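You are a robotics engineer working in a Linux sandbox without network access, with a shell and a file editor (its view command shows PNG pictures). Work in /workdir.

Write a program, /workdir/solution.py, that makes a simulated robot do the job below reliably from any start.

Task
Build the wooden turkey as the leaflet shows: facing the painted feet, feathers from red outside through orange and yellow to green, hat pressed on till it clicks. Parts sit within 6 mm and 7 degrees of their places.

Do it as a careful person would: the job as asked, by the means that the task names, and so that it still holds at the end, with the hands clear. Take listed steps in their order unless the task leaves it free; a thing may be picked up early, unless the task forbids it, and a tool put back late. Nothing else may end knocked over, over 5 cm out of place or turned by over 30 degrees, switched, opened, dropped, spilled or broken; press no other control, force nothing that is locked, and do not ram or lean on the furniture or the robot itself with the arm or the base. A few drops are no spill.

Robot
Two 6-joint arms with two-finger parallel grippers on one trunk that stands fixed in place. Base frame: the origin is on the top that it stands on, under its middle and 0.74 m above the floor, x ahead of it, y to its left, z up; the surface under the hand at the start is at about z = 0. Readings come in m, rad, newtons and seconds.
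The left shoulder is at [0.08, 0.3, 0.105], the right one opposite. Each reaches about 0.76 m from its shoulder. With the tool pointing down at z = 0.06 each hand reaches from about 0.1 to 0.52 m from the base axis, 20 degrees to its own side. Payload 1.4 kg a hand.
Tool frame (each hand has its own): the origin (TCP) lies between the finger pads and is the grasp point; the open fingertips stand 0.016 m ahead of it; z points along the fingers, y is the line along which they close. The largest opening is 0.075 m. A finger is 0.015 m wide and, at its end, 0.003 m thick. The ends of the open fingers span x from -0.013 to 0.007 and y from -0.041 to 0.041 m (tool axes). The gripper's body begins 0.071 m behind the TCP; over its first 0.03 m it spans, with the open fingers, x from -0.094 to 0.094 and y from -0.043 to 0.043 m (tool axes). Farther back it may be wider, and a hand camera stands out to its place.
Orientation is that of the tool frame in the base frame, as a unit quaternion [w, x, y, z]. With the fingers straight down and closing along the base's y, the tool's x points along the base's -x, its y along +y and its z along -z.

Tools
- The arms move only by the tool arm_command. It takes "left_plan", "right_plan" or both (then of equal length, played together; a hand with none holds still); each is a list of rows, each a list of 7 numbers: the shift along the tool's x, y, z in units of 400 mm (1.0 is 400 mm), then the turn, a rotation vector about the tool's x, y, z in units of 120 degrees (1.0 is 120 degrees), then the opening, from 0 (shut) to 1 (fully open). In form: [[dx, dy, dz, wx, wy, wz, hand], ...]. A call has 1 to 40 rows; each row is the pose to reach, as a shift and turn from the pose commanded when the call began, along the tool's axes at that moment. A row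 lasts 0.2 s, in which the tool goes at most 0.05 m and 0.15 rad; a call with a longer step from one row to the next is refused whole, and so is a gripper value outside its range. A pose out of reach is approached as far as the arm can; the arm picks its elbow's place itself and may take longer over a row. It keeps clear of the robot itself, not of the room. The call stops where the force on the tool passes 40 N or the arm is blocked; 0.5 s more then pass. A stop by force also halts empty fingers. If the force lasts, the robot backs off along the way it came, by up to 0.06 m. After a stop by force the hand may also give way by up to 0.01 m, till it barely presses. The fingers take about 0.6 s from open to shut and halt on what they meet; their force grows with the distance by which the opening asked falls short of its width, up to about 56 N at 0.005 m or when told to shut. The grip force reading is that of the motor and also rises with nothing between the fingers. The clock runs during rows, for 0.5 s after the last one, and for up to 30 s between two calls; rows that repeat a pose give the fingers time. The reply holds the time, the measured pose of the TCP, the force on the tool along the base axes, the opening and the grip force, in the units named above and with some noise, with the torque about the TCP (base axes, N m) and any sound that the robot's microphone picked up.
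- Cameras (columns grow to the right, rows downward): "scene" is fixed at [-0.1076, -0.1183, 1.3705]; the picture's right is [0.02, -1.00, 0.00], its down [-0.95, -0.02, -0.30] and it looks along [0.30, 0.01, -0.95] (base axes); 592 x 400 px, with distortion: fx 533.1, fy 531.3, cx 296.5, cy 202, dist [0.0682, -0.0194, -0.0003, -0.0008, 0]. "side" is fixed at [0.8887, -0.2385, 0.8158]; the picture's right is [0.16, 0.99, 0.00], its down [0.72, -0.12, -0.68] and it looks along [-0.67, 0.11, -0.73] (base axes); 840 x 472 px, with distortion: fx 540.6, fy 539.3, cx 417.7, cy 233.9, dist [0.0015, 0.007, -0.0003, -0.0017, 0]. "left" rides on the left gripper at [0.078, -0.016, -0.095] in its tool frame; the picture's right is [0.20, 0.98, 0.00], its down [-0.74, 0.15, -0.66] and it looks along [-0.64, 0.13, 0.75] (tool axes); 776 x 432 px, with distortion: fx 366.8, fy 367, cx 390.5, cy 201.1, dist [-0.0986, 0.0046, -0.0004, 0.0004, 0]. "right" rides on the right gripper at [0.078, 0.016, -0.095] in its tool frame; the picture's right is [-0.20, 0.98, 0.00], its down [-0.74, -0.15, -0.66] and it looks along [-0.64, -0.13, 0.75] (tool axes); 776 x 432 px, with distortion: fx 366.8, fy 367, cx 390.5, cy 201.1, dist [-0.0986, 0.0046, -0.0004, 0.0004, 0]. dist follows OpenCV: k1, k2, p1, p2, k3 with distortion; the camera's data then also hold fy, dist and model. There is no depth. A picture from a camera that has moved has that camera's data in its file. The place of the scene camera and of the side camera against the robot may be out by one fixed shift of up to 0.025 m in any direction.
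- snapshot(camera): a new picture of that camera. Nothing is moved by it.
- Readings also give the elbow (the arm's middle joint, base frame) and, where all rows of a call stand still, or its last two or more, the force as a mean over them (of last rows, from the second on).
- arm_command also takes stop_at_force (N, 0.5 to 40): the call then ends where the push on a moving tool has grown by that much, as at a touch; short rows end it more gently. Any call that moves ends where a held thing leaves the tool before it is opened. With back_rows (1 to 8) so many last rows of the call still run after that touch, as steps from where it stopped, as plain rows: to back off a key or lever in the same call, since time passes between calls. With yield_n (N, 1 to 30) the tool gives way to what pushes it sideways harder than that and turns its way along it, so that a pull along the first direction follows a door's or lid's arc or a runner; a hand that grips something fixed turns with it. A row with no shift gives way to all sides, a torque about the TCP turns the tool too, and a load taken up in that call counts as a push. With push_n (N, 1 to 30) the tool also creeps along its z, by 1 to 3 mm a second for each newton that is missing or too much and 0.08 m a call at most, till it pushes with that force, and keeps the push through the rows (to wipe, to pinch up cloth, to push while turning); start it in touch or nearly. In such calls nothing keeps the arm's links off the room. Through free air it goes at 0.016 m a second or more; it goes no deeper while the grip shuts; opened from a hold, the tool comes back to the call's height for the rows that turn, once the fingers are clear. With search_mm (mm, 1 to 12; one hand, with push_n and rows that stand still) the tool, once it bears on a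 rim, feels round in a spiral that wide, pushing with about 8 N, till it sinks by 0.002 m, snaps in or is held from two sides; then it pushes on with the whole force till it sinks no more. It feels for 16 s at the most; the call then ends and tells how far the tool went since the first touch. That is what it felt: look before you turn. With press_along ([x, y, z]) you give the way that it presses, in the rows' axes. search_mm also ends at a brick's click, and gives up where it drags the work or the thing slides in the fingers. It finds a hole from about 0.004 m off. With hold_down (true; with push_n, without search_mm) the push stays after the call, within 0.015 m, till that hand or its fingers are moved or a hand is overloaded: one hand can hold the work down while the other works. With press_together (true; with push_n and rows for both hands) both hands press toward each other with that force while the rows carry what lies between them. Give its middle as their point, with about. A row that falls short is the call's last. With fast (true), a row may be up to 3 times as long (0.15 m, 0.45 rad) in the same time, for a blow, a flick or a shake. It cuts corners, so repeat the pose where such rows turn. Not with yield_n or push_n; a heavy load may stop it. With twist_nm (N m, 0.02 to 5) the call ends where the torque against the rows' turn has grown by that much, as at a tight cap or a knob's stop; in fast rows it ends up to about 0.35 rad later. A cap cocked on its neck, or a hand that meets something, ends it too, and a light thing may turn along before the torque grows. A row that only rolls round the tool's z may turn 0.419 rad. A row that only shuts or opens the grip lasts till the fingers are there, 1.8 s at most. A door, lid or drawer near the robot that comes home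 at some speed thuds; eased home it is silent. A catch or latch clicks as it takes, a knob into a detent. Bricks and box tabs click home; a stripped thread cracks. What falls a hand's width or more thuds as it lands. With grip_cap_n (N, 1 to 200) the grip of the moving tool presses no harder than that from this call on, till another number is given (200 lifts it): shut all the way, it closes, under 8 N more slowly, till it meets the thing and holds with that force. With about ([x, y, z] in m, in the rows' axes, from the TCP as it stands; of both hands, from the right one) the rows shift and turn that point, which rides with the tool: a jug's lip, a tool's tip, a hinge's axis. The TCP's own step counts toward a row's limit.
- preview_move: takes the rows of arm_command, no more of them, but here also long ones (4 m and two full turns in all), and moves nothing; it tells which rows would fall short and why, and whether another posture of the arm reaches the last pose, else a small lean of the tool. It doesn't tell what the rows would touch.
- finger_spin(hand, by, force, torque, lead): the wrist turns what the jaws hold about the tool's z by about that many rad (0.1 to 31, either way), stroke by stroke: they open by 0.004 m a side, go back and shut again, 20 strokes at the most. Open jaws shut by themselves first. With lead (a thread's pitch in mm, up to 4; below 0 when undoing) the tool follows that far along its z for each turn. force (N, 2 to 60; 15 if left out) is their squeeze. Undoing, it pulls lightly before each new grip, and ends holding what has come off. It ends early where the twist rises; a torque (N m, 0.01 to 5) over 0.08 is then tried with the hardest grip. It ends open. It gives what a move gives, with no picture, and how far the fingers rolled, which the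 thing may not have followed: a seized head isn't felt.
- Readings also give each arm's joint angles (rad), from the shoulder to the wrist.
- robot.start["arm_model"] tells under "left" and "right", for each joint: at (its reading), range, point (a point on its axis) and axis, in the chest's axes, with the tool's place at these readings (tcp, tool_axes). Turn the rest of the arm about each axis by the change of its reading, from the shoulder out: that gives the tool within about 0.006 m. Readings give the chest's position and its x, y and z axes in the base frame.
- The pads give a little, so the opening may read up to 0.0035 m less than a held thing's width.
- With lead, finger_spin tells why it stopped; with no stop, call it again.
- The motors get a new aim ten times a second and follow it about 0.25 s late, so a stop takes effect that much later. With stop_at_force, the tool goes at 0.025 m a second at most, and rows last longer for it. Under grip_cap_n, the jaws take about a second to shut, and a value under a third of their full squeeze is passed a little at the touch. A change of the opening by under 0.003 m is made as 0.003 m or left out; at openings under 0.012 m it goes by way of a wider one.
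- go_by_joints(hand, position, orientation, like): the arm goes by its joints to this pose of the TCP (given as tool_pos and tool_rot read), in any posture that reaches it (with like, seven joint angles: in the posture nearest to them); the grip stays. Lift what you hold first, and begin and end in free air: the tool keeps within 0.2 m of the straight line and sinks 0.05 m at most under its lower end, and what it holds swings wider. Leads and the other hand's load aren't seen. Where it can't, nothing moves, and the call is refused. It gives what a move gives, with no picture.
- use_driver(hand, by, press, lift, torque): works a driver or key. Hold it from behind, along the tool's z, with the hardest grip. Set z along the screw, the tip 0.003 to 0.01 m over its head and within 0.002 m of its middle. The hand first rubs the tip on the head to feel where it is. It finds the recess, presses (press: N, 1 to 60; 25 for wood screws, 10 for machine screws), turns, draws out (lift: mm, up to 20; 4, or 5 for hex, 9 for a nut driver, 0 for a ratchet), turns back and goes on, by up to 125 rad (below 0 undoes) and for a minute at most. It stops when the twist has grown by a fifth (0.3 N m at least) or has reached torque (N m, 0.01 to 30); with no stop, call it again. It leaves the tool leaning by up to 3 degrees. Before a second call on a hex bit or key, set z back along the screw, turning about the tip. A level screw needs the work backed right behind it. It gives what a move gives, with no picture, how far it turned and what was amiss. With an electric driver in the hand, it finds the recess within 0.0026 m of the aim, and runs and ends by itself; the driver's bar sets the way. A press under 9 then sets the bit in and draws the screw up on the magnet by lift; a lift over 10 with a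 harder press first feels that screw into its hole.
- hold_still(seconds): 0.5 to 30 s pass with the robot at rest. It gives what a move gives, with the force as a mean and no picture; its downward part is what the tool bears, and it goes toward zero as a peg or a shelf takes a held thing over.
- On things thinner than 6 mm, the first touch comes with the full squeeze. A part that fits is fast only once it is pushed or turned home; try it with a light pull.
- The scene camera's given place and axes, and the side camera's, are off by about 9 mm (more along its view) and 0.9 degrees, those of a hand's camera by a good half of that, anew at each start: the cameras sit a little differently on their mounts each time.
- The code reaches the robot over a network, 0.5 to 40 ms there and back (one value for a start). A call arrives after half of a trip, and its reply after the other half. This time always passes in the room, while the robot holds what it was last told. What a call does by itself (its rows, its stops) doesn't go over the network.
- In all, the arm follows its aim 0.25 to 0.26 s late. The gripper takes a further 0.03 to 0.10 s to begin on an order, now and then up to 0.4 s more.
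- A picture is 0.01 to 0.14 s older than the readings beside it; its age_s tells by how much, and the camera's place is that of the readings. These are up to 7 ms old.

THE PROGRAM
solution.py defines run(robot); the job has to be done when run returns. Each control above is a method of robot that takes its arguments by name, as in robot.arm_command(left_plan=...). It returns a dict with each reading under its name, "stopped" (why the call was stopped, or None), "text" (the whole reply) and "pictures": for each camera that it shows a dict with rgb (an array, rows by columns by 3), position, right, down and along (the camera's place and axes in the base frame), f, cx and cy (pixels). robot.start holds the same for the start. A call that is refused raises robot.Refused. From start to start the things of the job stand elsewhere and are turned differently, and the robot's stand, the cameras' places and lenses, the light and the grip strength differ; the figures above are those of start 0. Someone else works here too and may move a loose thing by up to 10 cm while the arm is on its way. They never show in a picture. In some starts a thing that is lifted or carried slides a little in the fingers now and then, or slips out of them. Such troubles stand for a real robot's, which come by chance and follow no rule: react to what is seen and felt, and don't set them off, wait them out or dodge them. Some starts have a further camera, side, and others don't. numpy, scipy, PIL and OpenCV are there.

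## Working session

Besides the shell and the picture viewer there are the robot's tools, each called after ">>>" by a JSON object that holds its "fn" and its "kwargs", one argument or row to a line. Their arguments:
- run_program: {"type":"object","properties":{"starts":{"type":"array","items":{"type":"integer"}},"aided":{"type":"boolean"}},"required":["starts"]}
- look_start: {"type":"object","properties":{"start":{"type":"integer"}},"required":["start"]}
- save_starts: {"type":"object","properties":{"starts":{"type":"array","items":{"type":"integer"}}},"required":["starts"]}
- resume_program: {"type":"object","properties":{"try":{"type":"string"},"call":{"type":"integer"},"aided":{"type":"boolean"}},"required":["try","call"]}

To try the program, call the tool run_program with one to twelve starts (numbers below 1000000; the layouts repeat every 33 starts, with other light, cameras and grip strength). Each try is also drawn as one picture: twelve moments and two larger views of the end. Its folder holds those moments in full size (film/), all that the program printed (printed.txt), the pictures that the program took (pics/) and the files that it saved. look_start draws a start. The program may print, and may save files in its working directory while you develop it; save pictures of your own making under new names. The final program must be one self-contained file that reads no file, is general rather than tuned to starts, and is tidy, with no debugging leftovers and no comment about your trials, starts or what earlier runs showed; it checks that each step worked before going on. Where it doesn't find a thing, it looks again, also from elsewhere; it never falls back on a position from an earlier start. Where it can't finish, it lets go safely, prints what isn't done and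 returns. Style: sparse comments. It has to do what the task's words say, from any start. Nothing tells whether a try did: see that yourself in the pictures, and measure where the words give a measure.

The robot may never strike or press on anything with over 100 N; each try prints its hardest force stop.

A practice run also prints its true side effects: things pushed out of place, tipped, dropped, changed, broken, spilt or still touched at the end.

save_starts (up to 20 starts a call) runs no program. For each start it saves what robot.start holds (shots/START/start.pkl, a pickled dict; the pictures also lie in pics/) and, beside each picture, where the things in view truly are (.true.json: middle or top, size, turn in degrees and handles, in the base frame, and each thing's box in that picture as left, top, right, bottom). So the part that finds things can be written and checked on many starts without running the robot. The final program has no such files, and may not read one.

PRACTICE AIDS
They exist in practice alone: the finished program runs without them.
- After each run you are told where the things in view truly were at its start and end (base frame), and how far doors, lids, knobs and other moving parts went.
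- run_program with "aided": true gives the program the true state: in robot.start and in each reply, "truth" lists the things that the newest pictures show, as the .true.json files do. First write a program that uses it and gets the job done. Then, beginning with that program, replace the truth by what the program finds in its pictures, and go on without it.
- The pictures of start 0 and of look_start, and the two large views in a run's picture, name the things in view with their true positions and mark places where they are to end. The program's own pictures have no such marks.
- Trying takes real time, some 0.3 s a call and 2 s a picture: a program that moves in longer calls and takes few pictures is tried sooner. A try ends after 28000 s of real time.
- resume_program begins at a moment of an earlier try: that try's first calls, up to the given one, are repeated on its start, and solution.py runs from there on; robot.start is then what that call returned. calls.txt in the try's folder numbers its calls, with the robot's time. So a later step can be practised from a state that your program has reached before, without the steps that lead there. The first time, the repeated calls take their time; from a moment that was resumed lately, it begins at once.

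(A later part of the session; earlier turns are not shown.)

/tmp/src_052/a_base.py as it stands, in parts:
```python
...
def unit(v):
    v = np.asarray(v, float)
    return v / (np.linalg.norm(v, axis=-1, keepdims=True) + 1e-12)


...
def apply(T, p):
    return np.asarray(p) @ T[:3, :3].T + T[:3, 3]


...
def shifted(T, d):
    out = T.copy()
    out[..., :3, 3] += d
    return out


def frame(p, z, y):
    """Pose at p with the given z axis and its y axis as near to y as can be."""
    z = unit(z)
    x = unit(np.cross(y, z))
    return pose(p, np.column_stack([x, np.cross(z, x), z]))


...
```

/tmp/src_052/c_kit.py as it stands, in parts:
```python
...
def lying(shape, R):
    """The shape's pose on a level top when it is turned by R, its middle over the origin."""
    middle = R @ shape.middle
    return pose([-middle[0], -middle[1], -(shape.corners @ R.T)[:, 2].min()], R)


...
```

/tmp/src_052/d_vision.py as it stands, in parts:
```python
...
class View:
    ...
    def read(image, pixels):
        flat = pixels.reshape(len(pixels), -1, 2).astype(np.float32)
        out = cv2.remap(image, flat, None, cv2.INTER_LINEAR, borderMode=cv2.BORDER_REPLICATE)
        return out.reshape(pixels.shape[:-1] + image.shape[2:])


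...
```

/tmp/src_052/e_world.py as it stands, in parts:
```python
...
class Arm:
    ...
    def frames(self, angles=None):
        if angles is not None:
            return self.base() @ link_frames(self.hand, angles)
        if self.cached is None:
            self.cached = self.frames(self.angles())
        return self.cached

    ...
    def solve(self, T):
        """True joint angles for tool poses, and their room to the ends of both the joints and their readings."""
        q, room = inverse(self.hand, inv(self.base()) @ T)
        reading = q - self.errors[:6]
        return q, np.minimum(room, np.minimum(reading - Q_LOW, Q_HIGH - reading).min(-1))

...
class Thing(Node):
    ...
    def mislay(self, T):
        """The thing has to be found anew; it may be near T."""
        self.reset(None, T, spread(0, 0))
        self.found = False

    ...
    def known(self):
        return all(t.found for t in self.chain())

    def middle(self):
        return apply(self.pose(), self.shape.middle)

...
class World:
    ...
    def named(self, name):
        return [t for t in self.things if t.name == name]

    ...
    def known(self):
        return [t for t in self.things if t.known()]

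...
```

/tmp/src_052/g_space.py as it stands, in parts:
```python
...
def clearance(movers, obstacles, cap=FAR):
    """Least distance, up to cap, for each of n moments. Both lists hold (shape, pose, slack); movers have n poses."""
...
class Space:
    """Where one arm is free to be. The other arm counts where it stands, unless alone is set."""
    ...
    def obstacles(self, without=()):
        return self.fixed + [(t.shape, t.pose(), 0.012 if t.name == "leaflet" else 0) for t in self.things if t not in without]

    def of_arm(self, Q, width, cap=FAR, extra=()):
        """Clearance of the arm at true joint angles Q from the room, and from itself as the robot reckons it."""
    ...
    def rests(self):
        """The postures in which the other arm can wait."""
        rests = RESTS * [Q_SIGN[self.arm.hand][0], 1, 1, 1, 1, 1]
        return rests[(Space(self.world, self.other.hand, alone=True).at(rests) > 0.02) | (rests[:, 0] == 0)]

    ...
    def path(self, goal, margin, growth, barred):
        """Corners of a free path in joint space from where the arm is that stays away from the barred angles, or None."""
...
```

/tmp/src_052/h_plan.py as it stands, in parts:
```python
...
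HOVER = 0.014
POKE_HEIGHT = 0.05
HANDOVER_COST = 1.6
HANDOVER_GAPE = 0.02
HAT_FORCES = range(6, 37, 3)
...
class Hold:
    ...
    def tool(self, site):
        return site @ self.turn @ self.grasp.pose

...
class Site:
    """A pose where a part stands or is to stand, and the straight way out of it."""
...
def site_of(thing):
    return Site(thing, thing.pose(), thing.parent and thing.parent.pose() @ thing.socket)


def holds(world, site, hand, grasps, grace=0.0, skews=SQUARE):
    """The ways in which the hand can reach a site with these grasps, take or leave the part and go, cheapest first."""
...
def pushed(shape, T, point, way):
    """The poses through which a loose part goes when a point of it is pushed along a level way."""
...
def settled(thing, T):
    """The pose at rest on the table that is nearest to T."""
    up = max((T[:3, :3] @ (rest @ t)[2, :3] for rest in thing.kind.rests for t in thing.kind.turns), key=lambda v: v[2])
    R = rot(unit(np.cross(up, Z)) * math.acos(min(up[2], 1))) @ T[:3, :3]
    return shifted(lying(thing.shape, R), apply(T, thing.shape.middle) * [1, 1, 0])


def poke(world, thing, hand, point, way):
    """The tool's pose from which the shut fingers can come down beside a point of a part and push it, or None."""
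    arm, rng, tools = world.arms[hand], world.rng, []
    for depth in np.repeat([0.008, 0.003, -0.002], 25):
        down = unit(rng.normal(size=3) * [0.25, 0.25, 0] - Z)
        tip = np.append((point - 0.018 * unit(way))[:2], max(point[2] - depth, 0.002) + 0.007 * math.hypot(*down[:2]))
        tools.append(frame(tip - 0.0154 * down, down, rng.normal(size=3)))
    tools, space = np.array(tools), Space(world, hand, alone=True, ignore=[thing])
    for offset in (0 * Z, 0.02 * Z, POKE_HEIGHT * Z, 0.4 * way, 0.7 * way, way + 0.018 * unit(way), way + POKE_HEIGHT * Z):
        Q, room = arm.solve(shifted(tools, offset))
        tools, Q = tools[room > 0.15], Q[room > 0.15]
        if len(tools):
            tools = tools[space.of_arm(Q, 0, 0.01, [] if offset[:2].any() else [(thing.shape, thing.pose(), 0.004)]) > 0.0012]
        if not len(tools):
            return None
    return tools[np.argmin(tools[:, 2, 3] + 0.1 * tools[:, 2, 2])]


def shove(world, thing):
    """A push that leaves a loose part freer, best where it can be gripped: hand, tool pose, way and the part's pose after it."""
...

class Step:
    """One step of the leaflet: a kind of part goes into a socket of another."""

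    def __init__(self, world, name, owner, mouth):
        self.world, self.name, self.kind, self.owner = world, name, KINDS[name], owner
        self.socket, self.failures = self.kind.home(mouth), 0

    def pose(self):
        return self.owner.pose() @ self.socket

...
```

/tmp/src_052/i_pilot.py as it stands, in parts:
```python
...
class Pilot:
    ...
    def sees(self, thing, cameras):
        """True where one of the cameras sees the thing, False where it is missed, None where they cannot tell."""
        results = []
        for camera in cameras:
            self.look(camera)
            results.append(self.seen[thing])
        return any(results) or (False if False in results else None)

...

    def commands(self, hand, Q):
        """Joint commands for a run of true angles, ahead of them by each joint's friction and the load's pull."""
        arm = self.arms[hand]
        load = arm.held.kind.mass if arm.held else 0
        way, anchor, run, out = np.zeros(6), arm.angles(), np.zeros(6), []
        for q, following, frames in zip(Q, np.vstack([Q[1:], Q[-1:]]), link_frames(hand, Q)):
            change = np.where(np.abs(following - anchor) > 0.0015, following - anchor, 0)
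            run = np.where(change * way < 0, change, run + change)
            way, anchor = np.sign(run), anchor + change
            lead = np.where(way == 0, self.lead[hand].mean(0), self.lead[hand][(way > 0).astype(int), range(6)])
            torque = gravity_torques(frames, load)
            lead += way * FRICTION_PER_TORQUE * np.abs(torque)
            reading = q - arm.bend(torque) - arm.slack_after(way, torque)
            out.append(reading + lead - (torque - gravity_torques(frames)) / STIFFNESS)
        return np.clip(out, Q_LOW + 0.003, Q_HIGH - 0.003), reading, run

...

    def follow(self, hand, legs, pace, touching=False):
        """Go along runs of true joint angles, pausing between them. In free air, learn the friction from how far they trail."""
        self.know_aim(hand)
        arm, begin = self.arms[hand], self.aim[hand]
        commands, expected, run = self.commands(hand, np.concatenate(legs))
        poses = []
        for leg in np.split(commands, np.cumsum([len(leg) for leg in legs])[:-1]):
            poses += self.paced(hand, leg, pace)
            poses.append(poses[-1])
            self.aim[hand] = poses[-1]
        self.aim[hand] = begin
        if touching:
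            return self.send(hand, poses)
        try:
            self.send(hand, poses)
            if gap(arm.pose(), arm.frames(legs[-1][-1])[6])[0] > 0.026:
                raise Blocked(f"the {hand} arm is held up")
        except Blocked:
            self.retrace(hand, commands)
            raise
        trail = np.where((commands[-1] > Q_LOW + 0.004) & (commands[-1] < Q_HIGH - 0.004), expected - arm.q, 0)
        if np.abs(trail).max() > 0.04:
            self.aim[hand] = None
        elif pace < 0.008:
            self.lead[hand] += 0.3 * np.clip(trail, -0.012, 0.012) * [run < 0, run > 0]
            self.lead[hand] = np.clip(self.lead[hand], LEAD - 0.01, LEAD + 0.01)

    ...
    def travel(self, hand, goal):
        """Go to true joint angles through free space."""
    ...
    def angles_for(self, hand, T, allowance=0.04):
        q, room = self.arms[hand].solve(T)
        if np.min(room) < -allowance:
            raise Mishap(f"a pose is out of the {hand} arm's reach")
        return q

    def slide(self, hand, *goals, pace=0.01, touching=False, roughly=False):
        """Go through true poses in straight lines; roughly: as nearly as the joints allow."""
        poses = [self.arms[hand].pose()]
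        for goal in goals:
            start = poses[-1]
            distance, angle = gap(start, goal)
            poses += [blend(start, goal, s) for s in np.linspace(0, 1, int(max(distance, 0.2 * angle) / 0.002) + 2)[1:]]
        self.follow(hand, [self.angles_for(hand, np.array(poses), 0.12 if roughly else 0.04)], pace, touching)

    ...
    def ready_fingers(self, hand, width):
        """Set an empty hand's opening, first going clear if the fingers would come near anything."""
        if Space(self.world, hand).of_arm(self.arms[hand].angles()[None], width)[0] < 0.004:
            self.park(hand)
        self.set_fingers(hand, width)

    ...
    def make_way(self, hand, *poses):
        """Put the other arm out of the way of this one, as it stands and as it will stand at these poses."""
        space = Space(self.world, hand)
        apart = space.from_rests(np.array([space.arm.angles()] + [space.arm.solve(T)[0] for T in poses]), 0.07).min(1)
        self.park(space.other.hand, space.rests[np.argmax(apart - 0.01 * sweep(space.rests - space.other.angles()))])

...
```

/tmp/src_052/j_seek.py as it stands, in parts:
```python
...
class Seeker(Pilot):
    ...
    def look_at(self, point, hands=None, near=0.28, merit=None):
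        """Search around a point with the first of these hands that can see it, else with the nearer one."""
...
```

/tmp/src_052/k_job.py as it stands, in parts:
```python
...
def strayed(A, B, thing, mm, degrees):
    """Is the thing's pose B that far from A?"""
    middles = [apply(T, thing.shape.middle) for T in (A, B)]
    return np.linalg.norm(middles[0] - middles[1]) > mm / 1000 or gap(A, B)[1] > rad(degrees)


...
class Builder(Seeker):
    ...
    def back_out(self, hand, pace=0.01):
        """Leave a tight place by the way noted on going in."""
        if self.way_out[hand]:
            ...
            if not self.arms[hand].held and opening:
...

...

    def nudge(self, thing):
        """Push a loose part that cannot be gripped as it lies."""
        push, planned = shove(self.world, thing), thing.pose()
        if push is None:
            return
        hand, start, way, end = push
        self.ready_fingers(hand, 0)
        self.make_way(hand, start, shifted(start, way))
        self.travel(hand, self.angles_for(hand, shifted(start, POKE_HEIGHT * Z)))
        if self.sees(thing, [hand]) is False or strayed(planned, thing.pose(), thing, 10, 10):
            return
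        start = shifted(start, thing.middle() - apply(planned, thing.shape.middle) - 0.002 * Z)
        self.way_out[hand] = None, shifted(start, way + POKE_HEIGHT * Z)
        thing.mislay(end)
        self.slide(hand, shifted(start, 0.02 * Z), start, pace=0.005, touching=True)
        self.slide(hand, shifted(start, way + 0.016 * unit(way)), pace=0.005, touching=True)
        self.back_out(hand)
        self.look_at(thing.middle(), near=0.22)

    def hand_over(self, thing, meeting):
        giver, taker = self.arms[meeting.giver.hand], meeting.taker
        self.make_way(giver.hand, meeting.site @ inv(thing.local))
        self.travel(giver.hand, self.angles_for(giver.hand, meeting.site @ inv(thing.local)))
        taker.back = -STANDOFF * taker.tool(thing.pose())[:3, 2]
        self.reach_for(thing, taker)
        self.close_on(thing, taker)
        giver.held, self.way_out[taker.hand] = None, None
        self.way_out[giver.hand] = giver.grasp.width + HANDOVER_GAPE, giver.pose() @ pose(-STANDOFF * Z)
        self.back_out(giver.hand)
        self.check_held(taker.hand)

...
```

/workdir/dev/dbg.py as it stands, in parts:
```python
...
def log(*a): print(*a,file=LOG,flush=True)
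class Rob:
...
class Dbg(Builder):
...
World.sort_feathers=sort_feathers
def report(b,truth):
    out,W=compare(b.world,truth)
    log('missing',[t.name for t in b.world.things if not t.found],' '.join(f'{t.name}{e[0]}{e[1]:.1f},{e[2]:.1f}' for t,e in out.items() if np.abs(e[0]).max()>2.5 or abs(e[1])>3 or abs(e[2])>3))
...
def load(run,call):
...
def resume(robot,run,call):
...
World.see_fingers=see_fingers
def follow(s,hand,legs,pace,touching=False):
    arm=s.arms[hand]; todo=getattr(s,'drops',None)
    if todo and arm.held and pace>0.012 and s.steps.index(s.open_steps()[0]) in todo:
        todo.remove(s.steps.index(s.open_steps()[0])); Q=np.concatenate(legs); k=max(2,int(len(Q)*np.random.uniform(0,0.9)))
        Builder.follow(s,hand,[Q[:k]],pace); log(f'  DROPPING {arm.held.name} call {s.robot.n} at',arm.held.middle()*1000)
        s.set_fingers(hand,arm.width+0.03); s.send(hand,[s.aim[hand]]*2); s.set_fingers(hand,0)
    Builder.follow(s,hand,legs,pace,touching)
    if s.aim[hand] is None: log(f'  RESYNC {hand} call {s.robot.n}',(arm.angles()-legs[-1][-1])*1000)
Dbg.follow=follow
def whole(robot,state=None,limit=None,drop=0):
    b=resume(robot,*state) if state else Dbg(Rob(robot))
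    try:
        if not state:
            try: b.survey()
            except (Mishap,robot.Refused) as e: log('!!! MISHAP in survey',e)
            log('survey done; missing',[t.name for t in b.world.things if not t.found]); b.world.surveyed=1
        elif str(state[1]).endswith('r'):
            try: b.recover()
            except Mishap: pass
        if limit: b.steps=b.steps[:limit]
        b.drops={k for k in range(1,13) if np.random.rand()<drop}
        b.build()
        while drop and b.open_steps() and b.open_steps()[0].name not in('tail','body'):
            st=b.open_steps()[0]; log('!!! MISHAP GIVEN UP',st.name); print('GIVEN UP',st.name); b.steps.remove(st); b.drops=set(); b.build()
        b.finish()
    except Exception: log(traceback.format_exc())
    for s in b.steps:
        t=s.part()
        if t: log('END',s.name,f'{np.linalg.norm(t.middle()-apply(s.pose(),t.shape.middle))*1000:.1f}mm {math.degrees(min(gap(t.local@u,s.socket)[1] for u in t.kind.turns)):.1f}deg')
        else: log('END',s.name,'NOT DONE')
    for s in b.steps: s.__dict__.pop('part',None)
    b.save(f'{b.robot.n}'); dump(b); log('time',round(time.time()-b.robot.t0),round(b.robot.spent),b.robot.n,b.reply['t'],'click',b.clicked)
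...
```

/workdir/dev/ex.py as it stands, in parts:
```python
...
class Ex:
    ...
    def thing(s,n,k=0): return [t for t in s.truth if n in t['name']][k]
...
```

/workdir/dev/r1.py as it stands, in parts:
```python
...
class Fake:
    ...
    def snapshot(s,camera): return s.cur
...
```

>>> {"fn": "run_program", "kwargs": {
  "starts": [27]
}}

```text
start 27: the program ran to its end; ended at 379 s after 274 calls; force stops 0; side effects: none; picture: runs/053_start27/film.png
truly, at the start (base frame, m): turkey stand middle [0.33, -0.217, 0.013], turned 170.0 degrees; tail block middle [0.419, -0.42, 0.069], turned -82.0 degrees; turkey body middle [0.507, -0.587, 0.053], turned 6.0 degrees; turkey wing middle [0.269, -0.427, 0.032], turned 98.0 degrees; turkey wing middle [0.284, -0.535, 0.032], turned -82.0 degrees; turkey head middle [0.059, -0.613, 0.009], turned -159.0 degrees; red feather middle [0.25, 0.066, 0.076], turned -55.0 degrees; orange feather middle [0.278, 0.184, 0.076], turned -55.0 degrees; yellow feather middle [0.37, 0.051, 0.076], turned -55.0 degrees; green feather middle [0.219, 0.111, 0.076], turned -55.0 degrees; yellow feather middle [0.308, 0.14, 0.076], turned -55.0 degrees; orange feather middle [0.281, 0.022, 0.076], turned -55.0 degrees; red feather middle [0.339, 0.096, 0.076], turned -55.0 degrees; turkey hat middle [0.165, -0.281, 0.015], turned -51.0 degrees; parts holder middle [0.351, -0.47, 0.013], turned -82.0 degrees; feather holder middle [0.285, 0.09, 0.011], turned -55.0 degrees
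truly, at the end (base frame, m): turkey stand middle [0.33, -0.217, 0.013], turned 170.0 degrees; tail block middle [0.323, -0.261, 0.069], turned -9.0 degrees; turkey body middle [0.333, -0.202, 0.065], turned -9.0 degrees; turkey wing middle [0.269, -0.427, 0.032], turned 98.0 degrees; turkey wing middle [0.285, -0.534, 0.032], turned -82.0 degrees; turkey head middle [0.059, -0.613, 0.009], turned -159.0 degrees; red feather middle [0.25, 0.066, 0.076], turned -55.0 degrees; orange feather middle [0.278, 0.184, 0.076], turned -55.0 degrees; yellow feather middle [0.37, 0.051, 0.076], turned -55.0 degrees; green feather middle [0.219, 0.111, 0.076], turned -55.0 degrees; yellow feather middle [0.308, 0.14, 0.076], turned -55.0 degrees; orange feather middle [0.281, 0.022, 0.076], turned -55.0 degrees; red feather middle [0.339, 0.096, 0.076], turned -55.0 degrees; turkey hat middle [0.165, -0.281, 0.015], turned -51.0 degrees; parts holder middle [0.351, -0.47, 0.013], turned -82.0 degrees; feather holder middle [0.285, 0.09, 0.011], turned -55.0 degrees
tail: the tail cannot be lined up with its socket
body: the right arm was stopped: stopped in row 5 (right hand): the held thing left the tool; the commanded pose is now the measured one
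body: the body or its place has shifted
The turkey is built.
```

```bash
cd /workdir; grep -v "fingers [lr]" runs/053_start27/log.txt | grep -v "confirm call.*\[\]" | awk '/=== step 0/{f=1} f' | grep -v "look .*\[[0-9]* seen\]$" | sed 's/ rot \[.*F / F /' | cut -c1-150 | awk '{printf "%s%s", $0, (/tip call/? ";" : "\n")}' | sed 's/  */ /g' | cut -c1-1500
```

```text
=== step 0 tail call 25 t=35.2 real 32
 > pick call 25 tail [ 428.3 -433.1 69. ] right at [-11.5 0. 54.9] z[ 5. 0. -9.] w24 open54 cost0.0 
 shortfall call 40 0.9 F [-0.4, 0.2, -2.9]
 shortfall call 40 0.9 F [-0.4, 0.2, -2.9]
 SHIFT 41 tail in hand [ 9.5 0.1 20.7] 15deg
 > seat call 41 tail right at [-21.3 0.1 70.8] z[ 7. -0. -7.] w24 open54 cost0.3
 tip call 44 [ 2.5 1.2 10.3] F [1.6, 0.1, 0.3]; tip call 46 [ 0.8 -0.4 3.3] F [0.2, -0.1, 3.9]; tip call 47 [ 1.2 -0.3 3. ] F [0.2, -0.1, 3.9]; tip call 49 [-0.3 0.1 2.8] F [-0.8, 0.5, 4.6]; tip call 50 [-0.1 0.1 2.9] F [-0.8, 0.5, 4.6]; tip call 52 [-4.7 0.2 1.7] F [-1.3, -0.1, 5.2]; tip call 56 [-5.1 -1.2 2. ] F [-2.2, 0.2, 0.1]; tip call 60 [-5.8 -0.1 2.1] F [-3.6, -0.9, -1.4]; tip call 63 [-0.3 -0.6 13.2] F [0.0, -0.2, -3.5]; > helper_view call 63
 tip call 65 [-0.4 -0.4 3.7] F [0.5, 0.4, 1.5]; tip call 66 [ 0.1 -0.3 3.3] F [0.5, 0.4, 1.5]; tip call 68 [-3.2 -0.9 2.1] F [-2.2, 0.3, 5.2]; tip call 72 [-5.2 -1.4 2.7] F [-1.3, -0.7, -1.8]; tip call 76 [-5.5 -1.3 2.7] F [-3.4, -0.1, 0.0]; tip call 79 [-3.7 -1.3 15.7] F [-0.7, -0.2, -2.2]; > helper_view call 79
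 RESYNC left call 81 [ -9.8 11.3 -41.7 8.2 -0.3 4.1]
 tip call 83 [-0.3 0.8 3.3] F [-2.1, 0.6, 2.8]; tip call 85 [-1.9 -2.3 2.7] F [-2.1, 0.6, 2.8]; tip call 87 [-1. -1.9 3. ] F [-0.3, 2.4, 1.7]; tip call 89 [-1. -1.5 3.5] F [0.4, 0.5, 1.8]; tip call 91 [-1.1 -1.9 3.2] F [-1.1, 1.5, 1.9]; tip call 93 [-2. -1. 4.1] F [1.1, 1.9, 0.0]; tip call 95 [-2.2 -1.3 4.3] F [0.4, 1.6, 0.1]; tip call 97 [-2.2 -1.7 3.5] F [0.5, 1.0, 0.0]; tip call 99 [-3.3 -1.3 4.6] F [1.4, 2.2, 1.1]; tip call 101 [-3.4 -1.3 4.7] F [2.1, 0.9, -0.3]; tip call 103 [-3.6 -0.6 4.8] F [0.2, 0.3, 1.2]; tip call 105 [-1.7 -0.8 3.6] F [1.0, 1.6, 0.3]; tip call 107 [-1.6 -1.8 3.4] F [1.0, 1.6, 0.3]; tip call 109 [-3.4 -2.5 5.7] F [1.2, 2.8, 0.8]; tip call 111 [-4.1 -1.8 6. ] F [0.1, 1.9, 0.4]; tip call 113 [-5.7 1.4 9.8] F [-1.0, 0.2, 5.5]; tip call 115 [-5.3 0.6 9.5] F [-1.9, -0.8, 6.1]; tip call 117 [-4.6 0.3 9.4] F [-2.0, 0.4, 6.7]; tip call 119 [-4.6 0.3 9. ] F [-2.3, 0.3, 6.7]; tip call 121 [-4.9 -0.8 9. ] F [-1.8, 0.3, 7.5]; tip call 123 [-5.9 0.1 8.9] F [-2.4, 0.8, 7.1]; tip call 125 [-4.7 0.4 8.4] F [-3.0, -0.3, 7.2];!!! MISHAP call 125 the tail cannot be lined up with its socket
 > recover call 125 []
 > measure_in_hand call 127 
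 SHIFT 133 tail in hand [ 3.9 -0.5 -1.9] 12deg
=== step 0 tail call 134 t=216.7 real 234
 > seat call 134 tail right at [-9.5 0. 73.6] z[ 6. -0. -8.] w24 open54 cost0.9
 tip call 139 [6.6 4.3 6.4] F [-0.1, -1.1, -0.5]; tip call 141 [1.9 3.1 0.7] F [1.1, -0.8, 1.1]; tip call 143 [2.4 0.8 0.4] F [-0.5, 0.7, 3.1]; tip call 145 [2.1 2.1 1. ] F [0.2, 0.0, 0.8]; tip call 147 [3.4 0.1 0.3] F [0.4, 0.2, 3.7]; tip call 149 [3.5 1.1 0.3] F [-0.6, -0.3, 2.9]; tip call 151 [1.8 1.1 0.2] F [-0.2, -0.3, 3.4]; tip call 152 [2.3 0.8 0. ] F [-0.2, -0.3, 3.4]; tip call 154 [1.5 0.3 2.2] F [0.1, 1.0, 0.3]; tip call 155 [1.4 0.9 2.3] F [0.1, 1.0, 0.3]; tip call 157 [1.3 0.4 0.5] F [0.0, 0.3, 0.0]; tip call 158 [1.3 0.1 0.4] F [0.0, 0.3, 0.0]; tip call 160 [-0.5 -0.6 -5.1] F [-0.5, 0.4, -0.1]; tip call 162 [-0.9 -1.2 -7.3] F [1.6, 0.7, -0.2]; tip call 166 [ -0.5 -0.3 -13.6] F [-0.2, 0.5, -0.1]; > let_go call 166 
=== step 1 body call 171 t=267.6 real 287
 > pick call 171 body [ 518.1 -603.8 52.5] right at [-18.4 0. 60.4] z[ 7. 0. -7.] w36 open66 cost0.1 
 > seat call 193 body right at [-18.8 -0. 57.7] z[ 7. 0. -7.] w36 open52 cost1.1
 REPLY 195 stopped in row 5 (right hand): the held thing left the tool; the commanded pose is now the measured one | stopped in row 5 (right hand): t
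!!! MISHAP call 195 the right arm was stopped: stopped in row 5 (right hand): the held thing left the tool; the commanded pose is now the measured one
 > recover call 195 []
 > overview call 195 
 FOUND body in scene at [ 510.2 -606.7 52.9] z [0. 0. 1.] in None was None
 > confirm call 203 ['body']
=== step 1 body call 206 t=300.3 real 315
 > confirm call 206 ['body']
 > confirm call 208 ['body']
 > confirm call 208 ['body']
 > confirm call 208 ['body']
 > pick call 211 body [ 510.6 -607. 52.9] right at [-18.4 0. 60.4] z[ 7. 0. -7.] w36 open66 cost0.1 
 > seat call 230 body right at [-17.9 -0.1 58.5] z[ 7. 0. -7.] w36 open52 cost1.9
 SHIFT 233 body in hand [ 8.2 -0.2 0.3] 8deg
!!! MISHAP call 233 the body or its place has shifted
 > recover call 233 []
 > measure_in_hand call 235 
 SHIFT 240 body in hand [-4.4 0.3 -0.2] 5deg
=== step 1 body call 241 t=338.8 real 351
 > seat call 241 body right at [-17.1 0. 60.2] z[ 7. 0. -7.] w36 open52 cost2.6
 tip call 246 [ 0.8 1.6 14.1] F [0.4, 0.5, 0.4]; tip call 248 [0.4 0.1 2.6] F [-0.9, 1.1, 0.7]; tip call 249 [0.2 1.4 2.5] F [-0.9, 1.1, 0.7]; tip call 251 [-0. -0.2 2. ] F [-1.0, 1.1, -0.3]; tip call 252 [ 0.1 -0. 2. ] F [-1.0, 1.1, -0.3]; tip call 254 [-0.1 -0.4 -3.9] F [0.6, 0.2, 0.3]; tip call 256 [ 0.2 -0.4 -8.3] F [-0.8, -0.1, 0.6]; tip call 260 [ -0. -0.7 -13.6] F [-1.4, 0.7, 2.6]; > let_go call 260 
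 > confirm call 265 ['tail', 'body']
 > finish call 272 
END tail 0.4mm 0.5deg
END body 0.8mm 0.3deg
time 385 358 274 379.3 click False
```

```bash
cd /workdir; ls shots | tr '\n' ' '; sed -n '/^class World/,/def known/p' src/e_world.py | head -50; cat src/j_seek.py
```

```text
0 1 10 11 12 13 14 15 16 17 18 2 20 21 22 23 24 25 27 28 29 3 30 33 34 35 36 37 38 39 4 40 41 42 43 44 45 46 47 48 49 5 50 51 52 53 6 8 9 class World:
    def __init__(self, start):
        self.rng = np.random.default_rng(0)
        self.belief = belief = Belief()
        self.ground = Node(belief, None, np.eye(4), spread(0, 0))
        self.arms = {hand: Arm(belief, hand) for hand in HANDS}
        self.things = [Thing(belief, name) for name in
                       ("stand", "rack", "quiver", "leaflet", "tail", "body", "wing", "wing", "head", "hat", "green") + FEATHERS[:3] * 2]
        self.boards, self.cameras, self.balance = self.things[:3], {}, {}
        self.failed_poses, self.phantoms, self.bumps = [], [], {hand: [] for hand in HANDS}
        self.take_readings(start)
        for name, picture in start["pictures"].items():
            self.balance[name] = np.array([0.05, 0.05, 4.8, 1]) * 0.1
            view = View(name, picture, self.balance[name])
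            if name not in HANDS:
                self.cameras[name] = Node(belief, None, view.given, spread(np.array([12, 12, 16]), 0.9))
                continue
            mount = inv(forward(name, self.arms[name].q)) @ view.given
            self.cameras[name] = Node(belief, self.arms[name], mount, spread(np.array([3.5, 3.5, 5]), 0.4))
            self.see_fingers(view, self.arms[name])

    def named(self, name):
        return [t for t in self.things if t.name == name]

    def ill_fame(self, hand, T):
        """A cost for a pose of the tool like those at which something went wrong."""
        gaps = [gap(T, U) for h, U in self.failed_poses if h == hand]
        return sum(0.8 * math.exp(-(distance / 0.04) ** 2 - (angle / 0.5) ** 2) for distance, angle in gaps)

    def take_readings(self, reply):
        for hand, arm in self.arms.items():
            R = Rotation.from_quat(np.roll(reply[hand + "_tool_rot"], -1)).as_matrix()
            arm.read(pose(reply[hand + "_tool_pos"], R), joints_of(hand, reply[hand + "_joint angles"]))
            arm.width = reply[hand + "_gripper_width"]

    def view_of(self, name, picture):
        return View(name, picture, self.balance[name])

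    def known(self):
from i_pilot import *

# ---------------------------------------------------------------- keeping track of things


class Seeker(Pilot):
    """Finds things, at the start and when they are no longer where they were."""

    def __init__(self, robot):
        super().__init__(robot)
        self.fixed_cameras = [name for name in self.world.cameras if name not in HANDS]
        self.surveyed = False

    def scan(self, view):
        """Search a view for what is missing or not where it was."""
        self.world.sort_feathers()
        finder = Finder(self.world, view, self.surveyed)
        finder.find_missing()
        for thing in self.world.known():
            if self.seen[thing] is False and not isinstance(thing.parent, Arm) and not self.world.track_closely(view, thing):
                if not finder.find(thing, 0.75):
                    thing.found = thing.misses < 2
            elif thing.parent is None and thing.name != "stand" and (
                    thing.ill_fitting or thing.kind.grasps and self.seen[thing] and finder.taken(thing, thing.pose())):
                thing.ill_fitting = False
                finder.find(thing, 0.75)

    def overview(self):
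        for hand in HANDS:
            self.park(hand)
        for camera in self.fixed_cameras:
            self.scan(self.look(camera))

    def look_at(self, point, hands=None, near=0.28, merit=None):
        """Search around a point with the first of these hands that can see it, else with the nearer one."""
        for hand in hands or sorted(HANDS, key=lambda h: bool(self.arms[h].held) + np.linalg.norm(point - FOOT[h])):
            self.park(other_hand(hand))
            if self.visit(hand, self.viewpoint(hand, point, near, 1.6 * near, merit)):
                self.scan(self.look(hand))
                return True
        return False

    def survey(self):
        world = self.world
        for hand, arm in self.arms.items():
            raised = arm.angles() - 0.55 * np.eye(6)[1]
            self.follow(hand, [between(arm.angles(), raised), between(raised, PARKED)], 0.035)
        self.overview()
        for hand in HANDS:
            for target in sorted((t for t in world.boards if t.found), key=lambda t: np.linalg.norm(t.middle() - FOOT[hand]))[:2]:
                self.look_at(target.middle(), [hand])
        self.verify()
        for name in {COMES_IN.get(t.name, "stand") for t in world.things if not t.found}:
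            self.hunt(lambda: all(t.found for t in world.things), world.named(name)[0].middle(), 5)
        self.surveyed = True

    def confirm(self, things, views=4, facing=0 * Z):
        """Look at things from changing sides, best along facing, until each has been seen or is given up as lost."""
        for attempt in range(views):
            things = [t for t in things if t.known()]
            if not things:
                break
            side = unit(self.world.rng.normal(size=3) * [1, 1, 0] * (1 if attempt else 0.5) - Z)
            middle = np.mean([t.middle() for t in things], 0)
            if self.look_at(middle, near=0.22, merit=lambda sight: 2 * sight @ side + 3 * np.abs(sight @ facing)):
                things = [t for t in things if not self.seen[t]]
        return things

    def verify(self):
        """Look closely at the loose parts that have only been glimpsed, and forget those that are not there."""
        for thing in self.world.known():
            if thing.kind.grasps and not thing.parent and not thing.looks:
                place = thing.middle()
                if self.confirm([thing]) or not thing.found:
                    thing.found = False
                    self.world.phantoms.append(place)

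    def hunt(self, enough, near, views=None):
        """Search the table, from a point outward, until enough() holds."""
        self.overview()
        spots = [np.array([x, y, 0.02]) for x in (0.12, 0.33, 0.52) for y in np.arange(-0.7, 0.71, 0.2)]
        edges = Space(self.world, "left").edges
        spots = [s for s in spots if edges[0] < s[1] < edges[1]]
        for spot in [near * [1, 1, 0] + 0.02 * Z] + sorted(spots, key=lambda s: np.linalg.norm(s - near))[:views]:
            self.verify()
            if enough():
                break
            self.look_at(spot)
```

```bash
cd /workdir; python3 - <<'E'
f='dev/dbg.py'; s=open(f).read()
s=s.replace("def whole(robot,state=None,limit=None,drop=0):\n    b=resume(robot,*state) if state else Dbg(Rob(robot))",
"""def whole(robot,state=None,limit=None,drop=0,fresh=0):
    rob=Rob(robot,fresh)
    if fresh:
        rob.start=dict(rob.hold_still(seconds=0.5),pictures={})
        for c in ('scene','left','right','side'):
            try: rob.start['pictures'][c]=rob.snapshot(camera=c)['pictures'][c]
            except robot.Refused: pass
    b=resume(robot,*state) if state else Dbg(rob)""")
open(f,'w').write(s)
E
dev/stub "fresh=82,limit=1"
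```

```text
(no output)
```

>>> {"fn": "resume_program", "kwargs": {
  "try": "052_start27",
  "call": 82
}}

```text
start 27: the program ran to its end; ended at 134 s after 28 calls; force stops 0; side effects: none; picture: runs/054_start27/film.png
truly, at the start (base frame, m): turkey stand middle [0.33, -0.217, 0.013], turned 170.0 degrees; tail block middle [0.419, -0.42, 0.069], turned -82.0 degrees; turkey body middle [0.507, -0.587, 0.053], turned 6.0 degrees; turkey wing middle [0.269, -0.427, 0.032], turned 98.0 degrees; turkey wing middle [0.284, -0.535, 0.032], turned -82.0 degrees; turkey head middle [0.059, -0.613, 0.009], turned -159.0 degrees; red feather middle [0.25, 0.066, 0.076], turned -55.0 degrees; orange feather middle [0.278, 0.184, 0.076], turned -55.0 degrees; yellow feather middle [0.37, 0.051, 0.076], turned -55.0 degrees; green feather middle [0.219, 0.111, 0.076], turned -55.0 degrees; yellow feather middle [0.308, 0.14, 0.076], turned -55.0 degrees; orange feather middle [0.281, 0.022, 0.076], turned -55.0 degrees; red feather middle [0.339, 0.096, 0.076], turned -55.0 degrees; turkey hat middle [0.165, -0.281, 0.015], turned -51.0 degrees; parts holder middle [0.351, -0.47, 0.013], turned -82.0 degrees; feather holder middle [0.285, 0.09, 0.011], turned -55.0 degrees
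truly, at the end (base frame, m): turkey stand middle [0.33, -0.217, 0.013], turned 170.0 degrees; tail block middle [0.323, -0.261, 0.069], turned -10.0 degrees; turkey body middle [0.505, -0.691, 0.018], turned -8.0 degrees; turkey wing middle [0.269, -0.427, 0.032], turned 98.0 degrees; turkey wing middle [0.284, -0.535, 0.032], turned -82.0 degrees; turkey head middle [0.059, -0.613, 0.009], turned -159.0 degrees; red feather middle [0.25, 0.066, 0.076], turned -55.0 degrees; orange feather middle [0.278, 0.184, 0.076], turned -55.0 degrees; yellow feather middle [0.37, 0.051, 0.076], turned -55.0 degrees; green feather middle [0.219, 0.111, 0.076], turned -55.0 degrees; yellow feather middle [0.308, 0.14, 0.076], turned -55.0 degrees; orange feather middle [0.281, 0.022, 0.076], turned -55.0 degrees; red feather middle [0.339, 0.096, 0.076], turned -55.0 degrees; turkey hat middle [0.165, -0.281, 0.015], turned -51.0 degrees; feather holder middle [0.285, 0.09, 0.011], turned -55.0 degrees; parts holder middle [0.351, -0.47, 0.013], turned -82.0 degrees
The turkey is built.
```

```bash
cd /workdir; ls runs/054_start27 | grep state; cat > /tmp/f.py <<'E'
import os,sys; os.chdir('/tmp'); sys.path.insert(0,'/workdir/dev')
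from dbg import *
b=load('054_start27',110); w=b.world; t=w.named('body')[0]
print(t.middle()*1000,'z',t.pose()[:3,2],'y',t.pose()[:3,1], [(x.name,(x.middle()*1000).round()) for x in w.known() if not x.parent])
print('edges',Space(w,'right').edges)
for grace,sk in ((0,SQUARE),(0,ASKEW),(0.002,ASKEW)):
    print(grace,len(holds(w,site_of(t),'right',t.kind.grasps,grace,sk)))
for i in range(3):
    t0=time.time(); p=shove(w,t); print(p[0],p[1][:3,3]*1000,p[2]*1000,apply(p[3],t.shape.middle)*1000,p[3][:3,2],len(holds(w,Site(t,p[3]),'right',t.kind.grasps)),time.time()-t0)
# map of graspability
foot=FOOT['right']; d=unit((t.middle()-foot)*[1,1,0]); e=Space(w,'right').edges
for x in w.things:
    if x is not t: x.found=False
R0=t.kind.rests[1][:3,:3]; z0=R0[:,2]
for r in (0.2,0.3,0.4,0.45,0.5,0.55,0.6,0.65,0.7):
    row=''
    for a in range(0,360,20):
        out=rot(Z*rad(a))@X   # tenon points this way, X = away from the foot
        R=rot(Z*(math.atan2(-out[1],-out[0])-math.atan2(z0[1],z0[0])))@R0
        T=shifted(lying(t.shape,R),foot*[1,1,0]+r*X)
        row+=' '+('#' if holds(w,Site(t,T),'right',t.kind.grasps) else '+' if holds(w,Site(t,T),'right',t.kind.grasps,0.002,ASKEW) else '.')
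    print(r,row)
print('now r',np.linalg.norm((t.middle()-foot)[:2]),'tenon angle',math.degrees(math.atan2(np.cross(d,-t.pose()[:3,2])[2],d@-t.pose()[:3,2])))
E
python3 /tmp/f.py
```

```text
state_110.pkl
state_89.pkl
[ 520.6 -703.8   18.1] z [-0.1 -1.   0. ] y [0. 0. 1.] [('stand', array([ 341., -228.,   13.])), ('rack', array([ 364., -483.,   13.])), ('quiver', array([294.,  81.,  11.])), ('leaflet', array([ 624., -313.,  133.])), ('body', array([ 521., -704.,   18.])), ('head', array([  71., -627.,    8.])), ('hat', array([ 176., -293.,   15.]))]
edges (np.float64(-0.9), np.float64(0.425))
0 0
0 0
0.002 0
right [ 456.9 -689.3   18.8] [27.7 23.5  0. ] [ 536.3 -696.1   17.9] [-0.5 -0.9  0. ] 0 3.275601387023926
right [ 453.5 -729.9   19.2] [30.1 24.9  0. ] [ 553.3 -687.1   17.9] [-0.3 -1.   0. ] 0 3.7386748790740967
right [ 461.1 -739.1   19.1] [33.8 18.3  0. ] [ 550.5 -681.3   17.9] [-0. -1.  0.] 0 3.7008790969848633
0.2  # # # # # # # + . . . + # # # # # #
0.3  # # # # # # # + . . . + # # # # # #
0.4  # # # # # # # + . . . + # # # # # #
0.45  . . + + # # # + . . . + # # # + + .
0.5  . . . . + + # + . . . + # # + + . .
0.55  . . . . . + + + . . . . + + . . . .
0.6  . . . . . . + . . . . . + . . . . .
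0.65  . . . . . . . . . . . . . . . . . .
0.7  . . . . . . . . . . . . . . . . . .
now r 0.6125953337415253 tenon angle 123.63929016320937
```

```bash
cd /workdir; cat > /tmp/e.py <<'E'
def sub(f,a,b):
    f='src/'+f; s=open(f).read(); assert s.count(a)==1,(f,a,s.count(a)); open(f,'w').write(s.replace(a,b))
s=open('src/h_plan.py').read()
a=s.index("def poke(world"); b=s.index("class Step:")
s=s[:a]+'''class Shove:
    """The shut fingers move a point of a loose part along a level way: from beside it, or dragging it by its top."""

    def __init__(self, thing, point, way, on_top):
        self.thing, self.point, self.way, self.on_top = thing, point, way, on_top
        self.poses = pushed(thing.shape, thing.pose(), point, way)
        self.run_up = 0 * Z if on_top else 0.018 * unit(way)
        self.hand = self.tool = self.end = None

    def reached_by(self, world, hand):
        """Find the tool's pose at the beginning, as low and upright as can be."""
        arm, rng, tools = world.arms[hand], world.rng, []
        outward, stroke = unit((self.point - FOOT[hand]) * [1, 1, 0]), self.way + self.run_up
        for depth, slant in itertools.product([0] * 3 if self.on_top else [0.008, 0.003, -0.002], [0] * 25 + [0.6, 1.2] * 15):
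            down = unit(rng.normal(size=3) * [0.25, 0.25, 0] - Z + slant * outward)
            height = max(self.point[2] - depth, 0.002) + 0.007 * math.hypot(*down[:2])
            tools.append(frame(np.append((self.point - self.run_up)[:2], height) - 0.0154 * down, down, rng.normal(size=3)))
        tools, space = np.array(tools), Space(world, hand, alone=True, ignore=[self.thing])
        part = [(self.thing.shape, self.thing.pose(), -0.006 if self.on_top else 0.004)]
        for offset in (0 * Z, 0.02 * Z, POKE_HEIGHT * Z, *np.outer([0.25, 0.5, 0.75, 1], stroke), self.way + POKE_HEIGHT * Z):
            Q, room = arm.solve(shifted(tools, offset))
            tools, Q = tools[room > 0.15], Q[room > 0.15]
            if len(tools):
                tools = tools[space.of_arm(Q, 0, 0.01, [] if offset[:2].any() else part) > 0.0012]
            if not len(tools):
                return False
        self.hand, self.tool = hand, tools[np.argmin(tools[:, 2, 3] + 0.1 * tools[:, 2, 2])]
        return True


def best_shove(world, thing):
    """A shove that leaves a loose part freer and nearer, best where it can be gripped, or None."""
    rng, options, rated = world.rng, [], []
    points, others = apply(thing.pose(), thing.shape.probes), Space(world, "left", alone=True, ignore=[thing]).obstacles()[1:]
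    top = np.append(thing.middle()[:2], points[:, 2].max())
    for k in range(400):
        way = rot(Z * rng.uniform(0, 2 * math.pi)) @ X
        if k < 100 and top[2] < 0.04 and remoteness(top) > 0.15:
            shove = Shove(thing, top, way * rng.uniform(0.04, 0.2), True)
        else:
            lane = points[np.abs((points - rng.choice(points)) @ np.cross(Z, way)) < 0.005]
            front = lane[lane @ way < (lane @ way).min() + 0.004]
            shove = Shove(thing, front[front[:, 2].argmin()], way * rng.uniform(0.025, 0.07), False)
        poses = np.concatenate([shove.poses, [settled(thing, shove.poses[-1])]])
        clear = clearance([(thing.shape, poses, 0)], others)
        if clear[:-1].min() > min(clear[0], 0.003) - 0.001:
            shove.end = poses[-1 if clear[-1] > 0 else -2]
            options.append((0.3 * remoteness(apply(shove.end, thing.shape.middle)) - max(clear[-1], 0) + 0.03 * rng.random(), shove))
    for _, shove in sorted(options, key=lambda o: o[0]):
        if any(shove.reached_by(world, hand) for hand in sorted(HANDS, key=lambda h: np.linalg.norm(shove.point - FOOT[h]))):
            grips = [h for taker in HANDS for h in holds(world, Site(thing, shove.end), taker, thing.kind.grasps)]
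            rated.append((sum(math.exp(-h.cost / 2) for h in grips), shove))
        if len(rated) == 25:
            break
    return max(rated, key=lambda r: r[0])[1] if rated else None


def remoteness(point):
    """How far a point of the table lies from where either hand works best."""
    return min(np.linalg.norm((point - foot - 0.27 * X)[:2]) for foot in FOOT.values())


'''+s[b:]
s=s.replace("POKE_HEIGHT = 0.05\n","POKE_HEIGHT = 0.05\nDRAG_FORCE = 5\n")
open('src/h_plan.py','w').write(s)
s=open('src/k_job.py').read()
a=s.index("    def nudge(self"); b=s.index("    def hand_over(self")
s=s[:a]+'''    def nudge(self, thing):
        """Push or drag a loose part that cannot be gripped as it lies."""
        shove, planned = best_shove(self.world, thing), thing.pose()
        if shove is None:
            return
        hand, start, way = shove.hand, shove.tool, shove.way
        self.ready_fingers(hand, 0)
        self.make_way(hand, start, shifted(start, way))
        self.travel(hand, self.angles_for(hand, shifted(start, POKE_HEIGHT * Z)))
        if self.sees(thing, [hand]) is False or strayed(planned, thing.pose(), thing, 10, 10):
            return
        start = shifted(start, thing.middle() - apply(planned, thing.shape.middle) - 0.002 * Z)
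        self.way_out[hand] = None, shifted(start, way + POKE_HEIGHT * Z)
        thing.mislay(shove.end)
        self.slide(hand, shifted(start, 0.02 * Z), start, pace=0.005, touching=True)
        self.slide(hand, shifted(start, way + 0.9 * shove.run_up), pace=0.005, touching=True, bearing=DRAG_FORCE * shove.on_top)
        self.back_out(hand)
        self.look_at(thing.middle(), near=0.22)

'''+s[b:]
open('src/k_job.py','w').write(s)
sub('i_pilot.py','def commands(self, hand, Q):','def commands(self, hand, Q, bearing):')
sub('i_pilot.py','load = arm.held.kind.mass if arm.held else 0','load = (arm.held.kind.mass if arm.held else 0) - bearing / 9.81')
sub('i_pilot.py','def follow(self, hand, legs, pace, touching=False):','def follow(self, hand, legs, pace, touching=False, bearing=0):')
sub('i_pilot.py','self.commands(hand, np.concatenate(legs))','self.commands(hand, np.concatenate(legs), bearing)')
sub('i_pilot.py','''touching=False, roughly=False):
        """Go through true poses in straight lines; roughly: as nearly as the joints allow."""''','''touching=False, roughly=False, bearing=0):
        """Go through true poses in straight lines; roughly: as nearly as the joints allow; bearing: pressing down so hard."""''')
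sub('i_pilot.py','0.12 if roughly else 0.04)], pace, touching)','0.12 if roughly else 0.04)], pace, touching, bearing)')
f='dev/dbg.py'; s=open(f).read()
s=s.replace("def follow(s,hand,legs,pace,touching=False):","def follow(s,hand,legs,pace,touching=False,bearing=0):").replace("    Builder.follow(s,hand,legs,pace,touching)\n","    Builder.follow(s,hand,legs,pace,touching,bearing)\n    if bearing: log('    dragged F',s.reply[hand+'_wrist_force'],(arm.pose()-arm.frames(legs[-1][-1])[6])[:3,3]*1000)\n")
s=s.replace("def report(b,truth):","""_bs=k_job.best_shove
def _best_shove(w,t):
    p=_bs(w,t)
    log('    SHOVE',p and f'{p.hand} top {p.on_top} from {t.middle()*1000} way {p.way*1000} z {p.tool[:3,2]*10}'); return p
k_job.best_shove=_best_shove
def report(b,truth):""")
open(f,'w').write(s)
f='dev/sim.py'; s=open(f).read(); s=s.replace("def follow(s,hand,legs,pace,touching=False):","def follow(s,hand,legs,pace,touching=False,bearing=0):"); open(f,'w').write(s)
E
python3 /tmp/e.py; grep -n "shove(\|poke(" src/*.py dev/*.py | cut -c1-120; cat > /tmp/f.py <<'E'
import os,sys; os.chdir('/tmp'); sys.path.insert(0,'/workdir/dev')
from dbg import *
b=load('054_start27',110); w=b.world; t=w.named('body')[0]
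for i in range(4):
    t0=time.time(); p=best_shove(w,t); print(p.hand,p.on_top,p.tool[:3,3]*1000,p.tool[:3,2],p.way*1000,apply(p.end,t.shape.middle)*1000,len(holds(w,Site(t,p.end),'right',t.kind.grasps)),time.time()-t0)
E
python3 /tmp/f.py; dev/stub "state=('054_start27',110),limit=2"; sed -i "s/^def run(robot): whole(robot,state=('054_start27',110),limit=2)/def run(robot): whole(robot,fresh=82,limit=2)/" solution.py; tail -1 solution.py
```

```text
src/h_plan.py:265:def best_shove(world, thing):
src/k_job.py:249:        shove, planned = best_shove(self.world, thing), thing.pose()
dev/dbg.py:119:def _best_shove(w,t):
dev/k10.py:9:    t0=time.time(); r=shove(W,t)
right True [ 510.7 -701.6   52.4] [ 0.6 -0.1 -0.8] [-146.6   31.7    0. ] [ 374.  -672.2   17.9] 0 3.870807409286499
right True [ 514.3 -698.7   53. ] [ 0.4 -0.3 -0.8] [13.5 74.9  0. ] [ 534.2 -628.9   17.9] 0 2.873319149017334
right True [ 513.5 -699.7   52.9] [ 0.5 -0.3 -0.8] [ 3.2 52.4  0. ] [ 523.9 -651.4   17.9] 0 3.6194028854370117
right True [ 516.6 -695.2   52.6] [ 0.3 -0.6 -0.8] [-74.6  34.6   0. ] [ 446.1 -669.2   17.9] 0 3.5105295181274414
def run(robot): whole(robot,fresh=82,limit=2)
```

>>> {"fn": "resume_program", "kwargs": {
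  "try": "052_start27",
  "call": 82
}}

```text
start 27: the program ran to its end; ended at 497 s after 277 calls; force stops 0; side effects: none; picture: runs/055_start27/film.png
truly, at the start (base frame, m): turkey stand middle [0.33, -0.217, 0.013], turned 170.0 degrees; tail block middle [0.419, -0.42, 0.069], turned -82.0 degrees; turkey body middle [0.507, -0.587, 0.053], turned 6.0 degrees; turkey wing middle [0.269, -0.427, 0.032], turned 98.0 degrees; turkey wing middle [0.284, -0.535, 0.032], turned -82.0 degrees; turkey head middle [0.059, -0.613, 0.009], turned -159.0 degrees; red feather middle [0.25, 0.066, 0.076], turned -55.0 degrees; orange feather middle [0.278, 0.184, 0.076], turned -55.0 degrees; yellow feather middle [0.37, 0.051, 0.076], turned -55.0 degrees; green feather middle [0.219, 0.111, 0.076], turned -55.0 degrees; yellow feather middle [0.308, 0.14, 0.076], turned -55.0 degrees; orange feather middle [0.281, 0.022, 0.076], turned -55.0 degrees; red feather middle [0.339, 0.096, 0.076], turned -55.0 degrees; turkey hat middle [0.165, -0.281, 0.015], turned -51.0 degrees; parts holder middle [0.351, -0.47, 0.013], turned -82.0 degrees; feather holder middle [0.285, 0.09, 0.011], turned -55.0 degrees
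truly, at the end (base frame, m): turkey stand middle [0.33, -0.217, 0.013], turned 170.0 degrees; tail block middle [0.323, -0.261, 0.069], turned -10.0 degrees; turkey body middle [0.489, -0.66, 0.018], turned 44.0 degrees; turkey wing middle [0.269, -0.427, 0.032], turned 98.0 degrees; turkey wing middle [0.284, -0.535, 0.032], turned -82.0 degrees; turkey head middle [0.059, -0.613, 0.009], turned -159.0 degrees; red feather middle [0.25, 0.066, 0.076], turned -55.0 degrees; orange feather middle [0.278, 0.184, 0.076], turned -55.0 degrees; yellow feather middle [0.37, 0.051, 0.076], turned -55.0 degrees; green feather middle [0.219, 0.111, 0.076], turned -55.0 degrees; yellow feather middle [0.308, 0.14, 0.076], turned -55.0 degrees; orange feather middle [0.281, 0.022, 0.076], turned -55.0 degrees; red feather middle [0.339, 0.096, 0.076], turned -55.0 degrees; turkey hat middle [0.165, -0.281, 0.015], turned -51.0 degrees; parts holder middle [0.351, -0.47, 0.013], turned -82.0 degrees; feather holder middle [0.285, 0.09, 0.011], turned -55.0 degrees
body: no way is found to set in the body
body: no way is found to set in the body
body: no way is found to set in the body
body: no way is found to set in the body
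body: no way is found to set in the body
body: no way is found to set in the body
body: no way is found to set in the body
body: no way is found to set in the body
body: no way is found to set in the body
body: no way is found to set in the body
body: no way is found to set in the body
Not done: body
```

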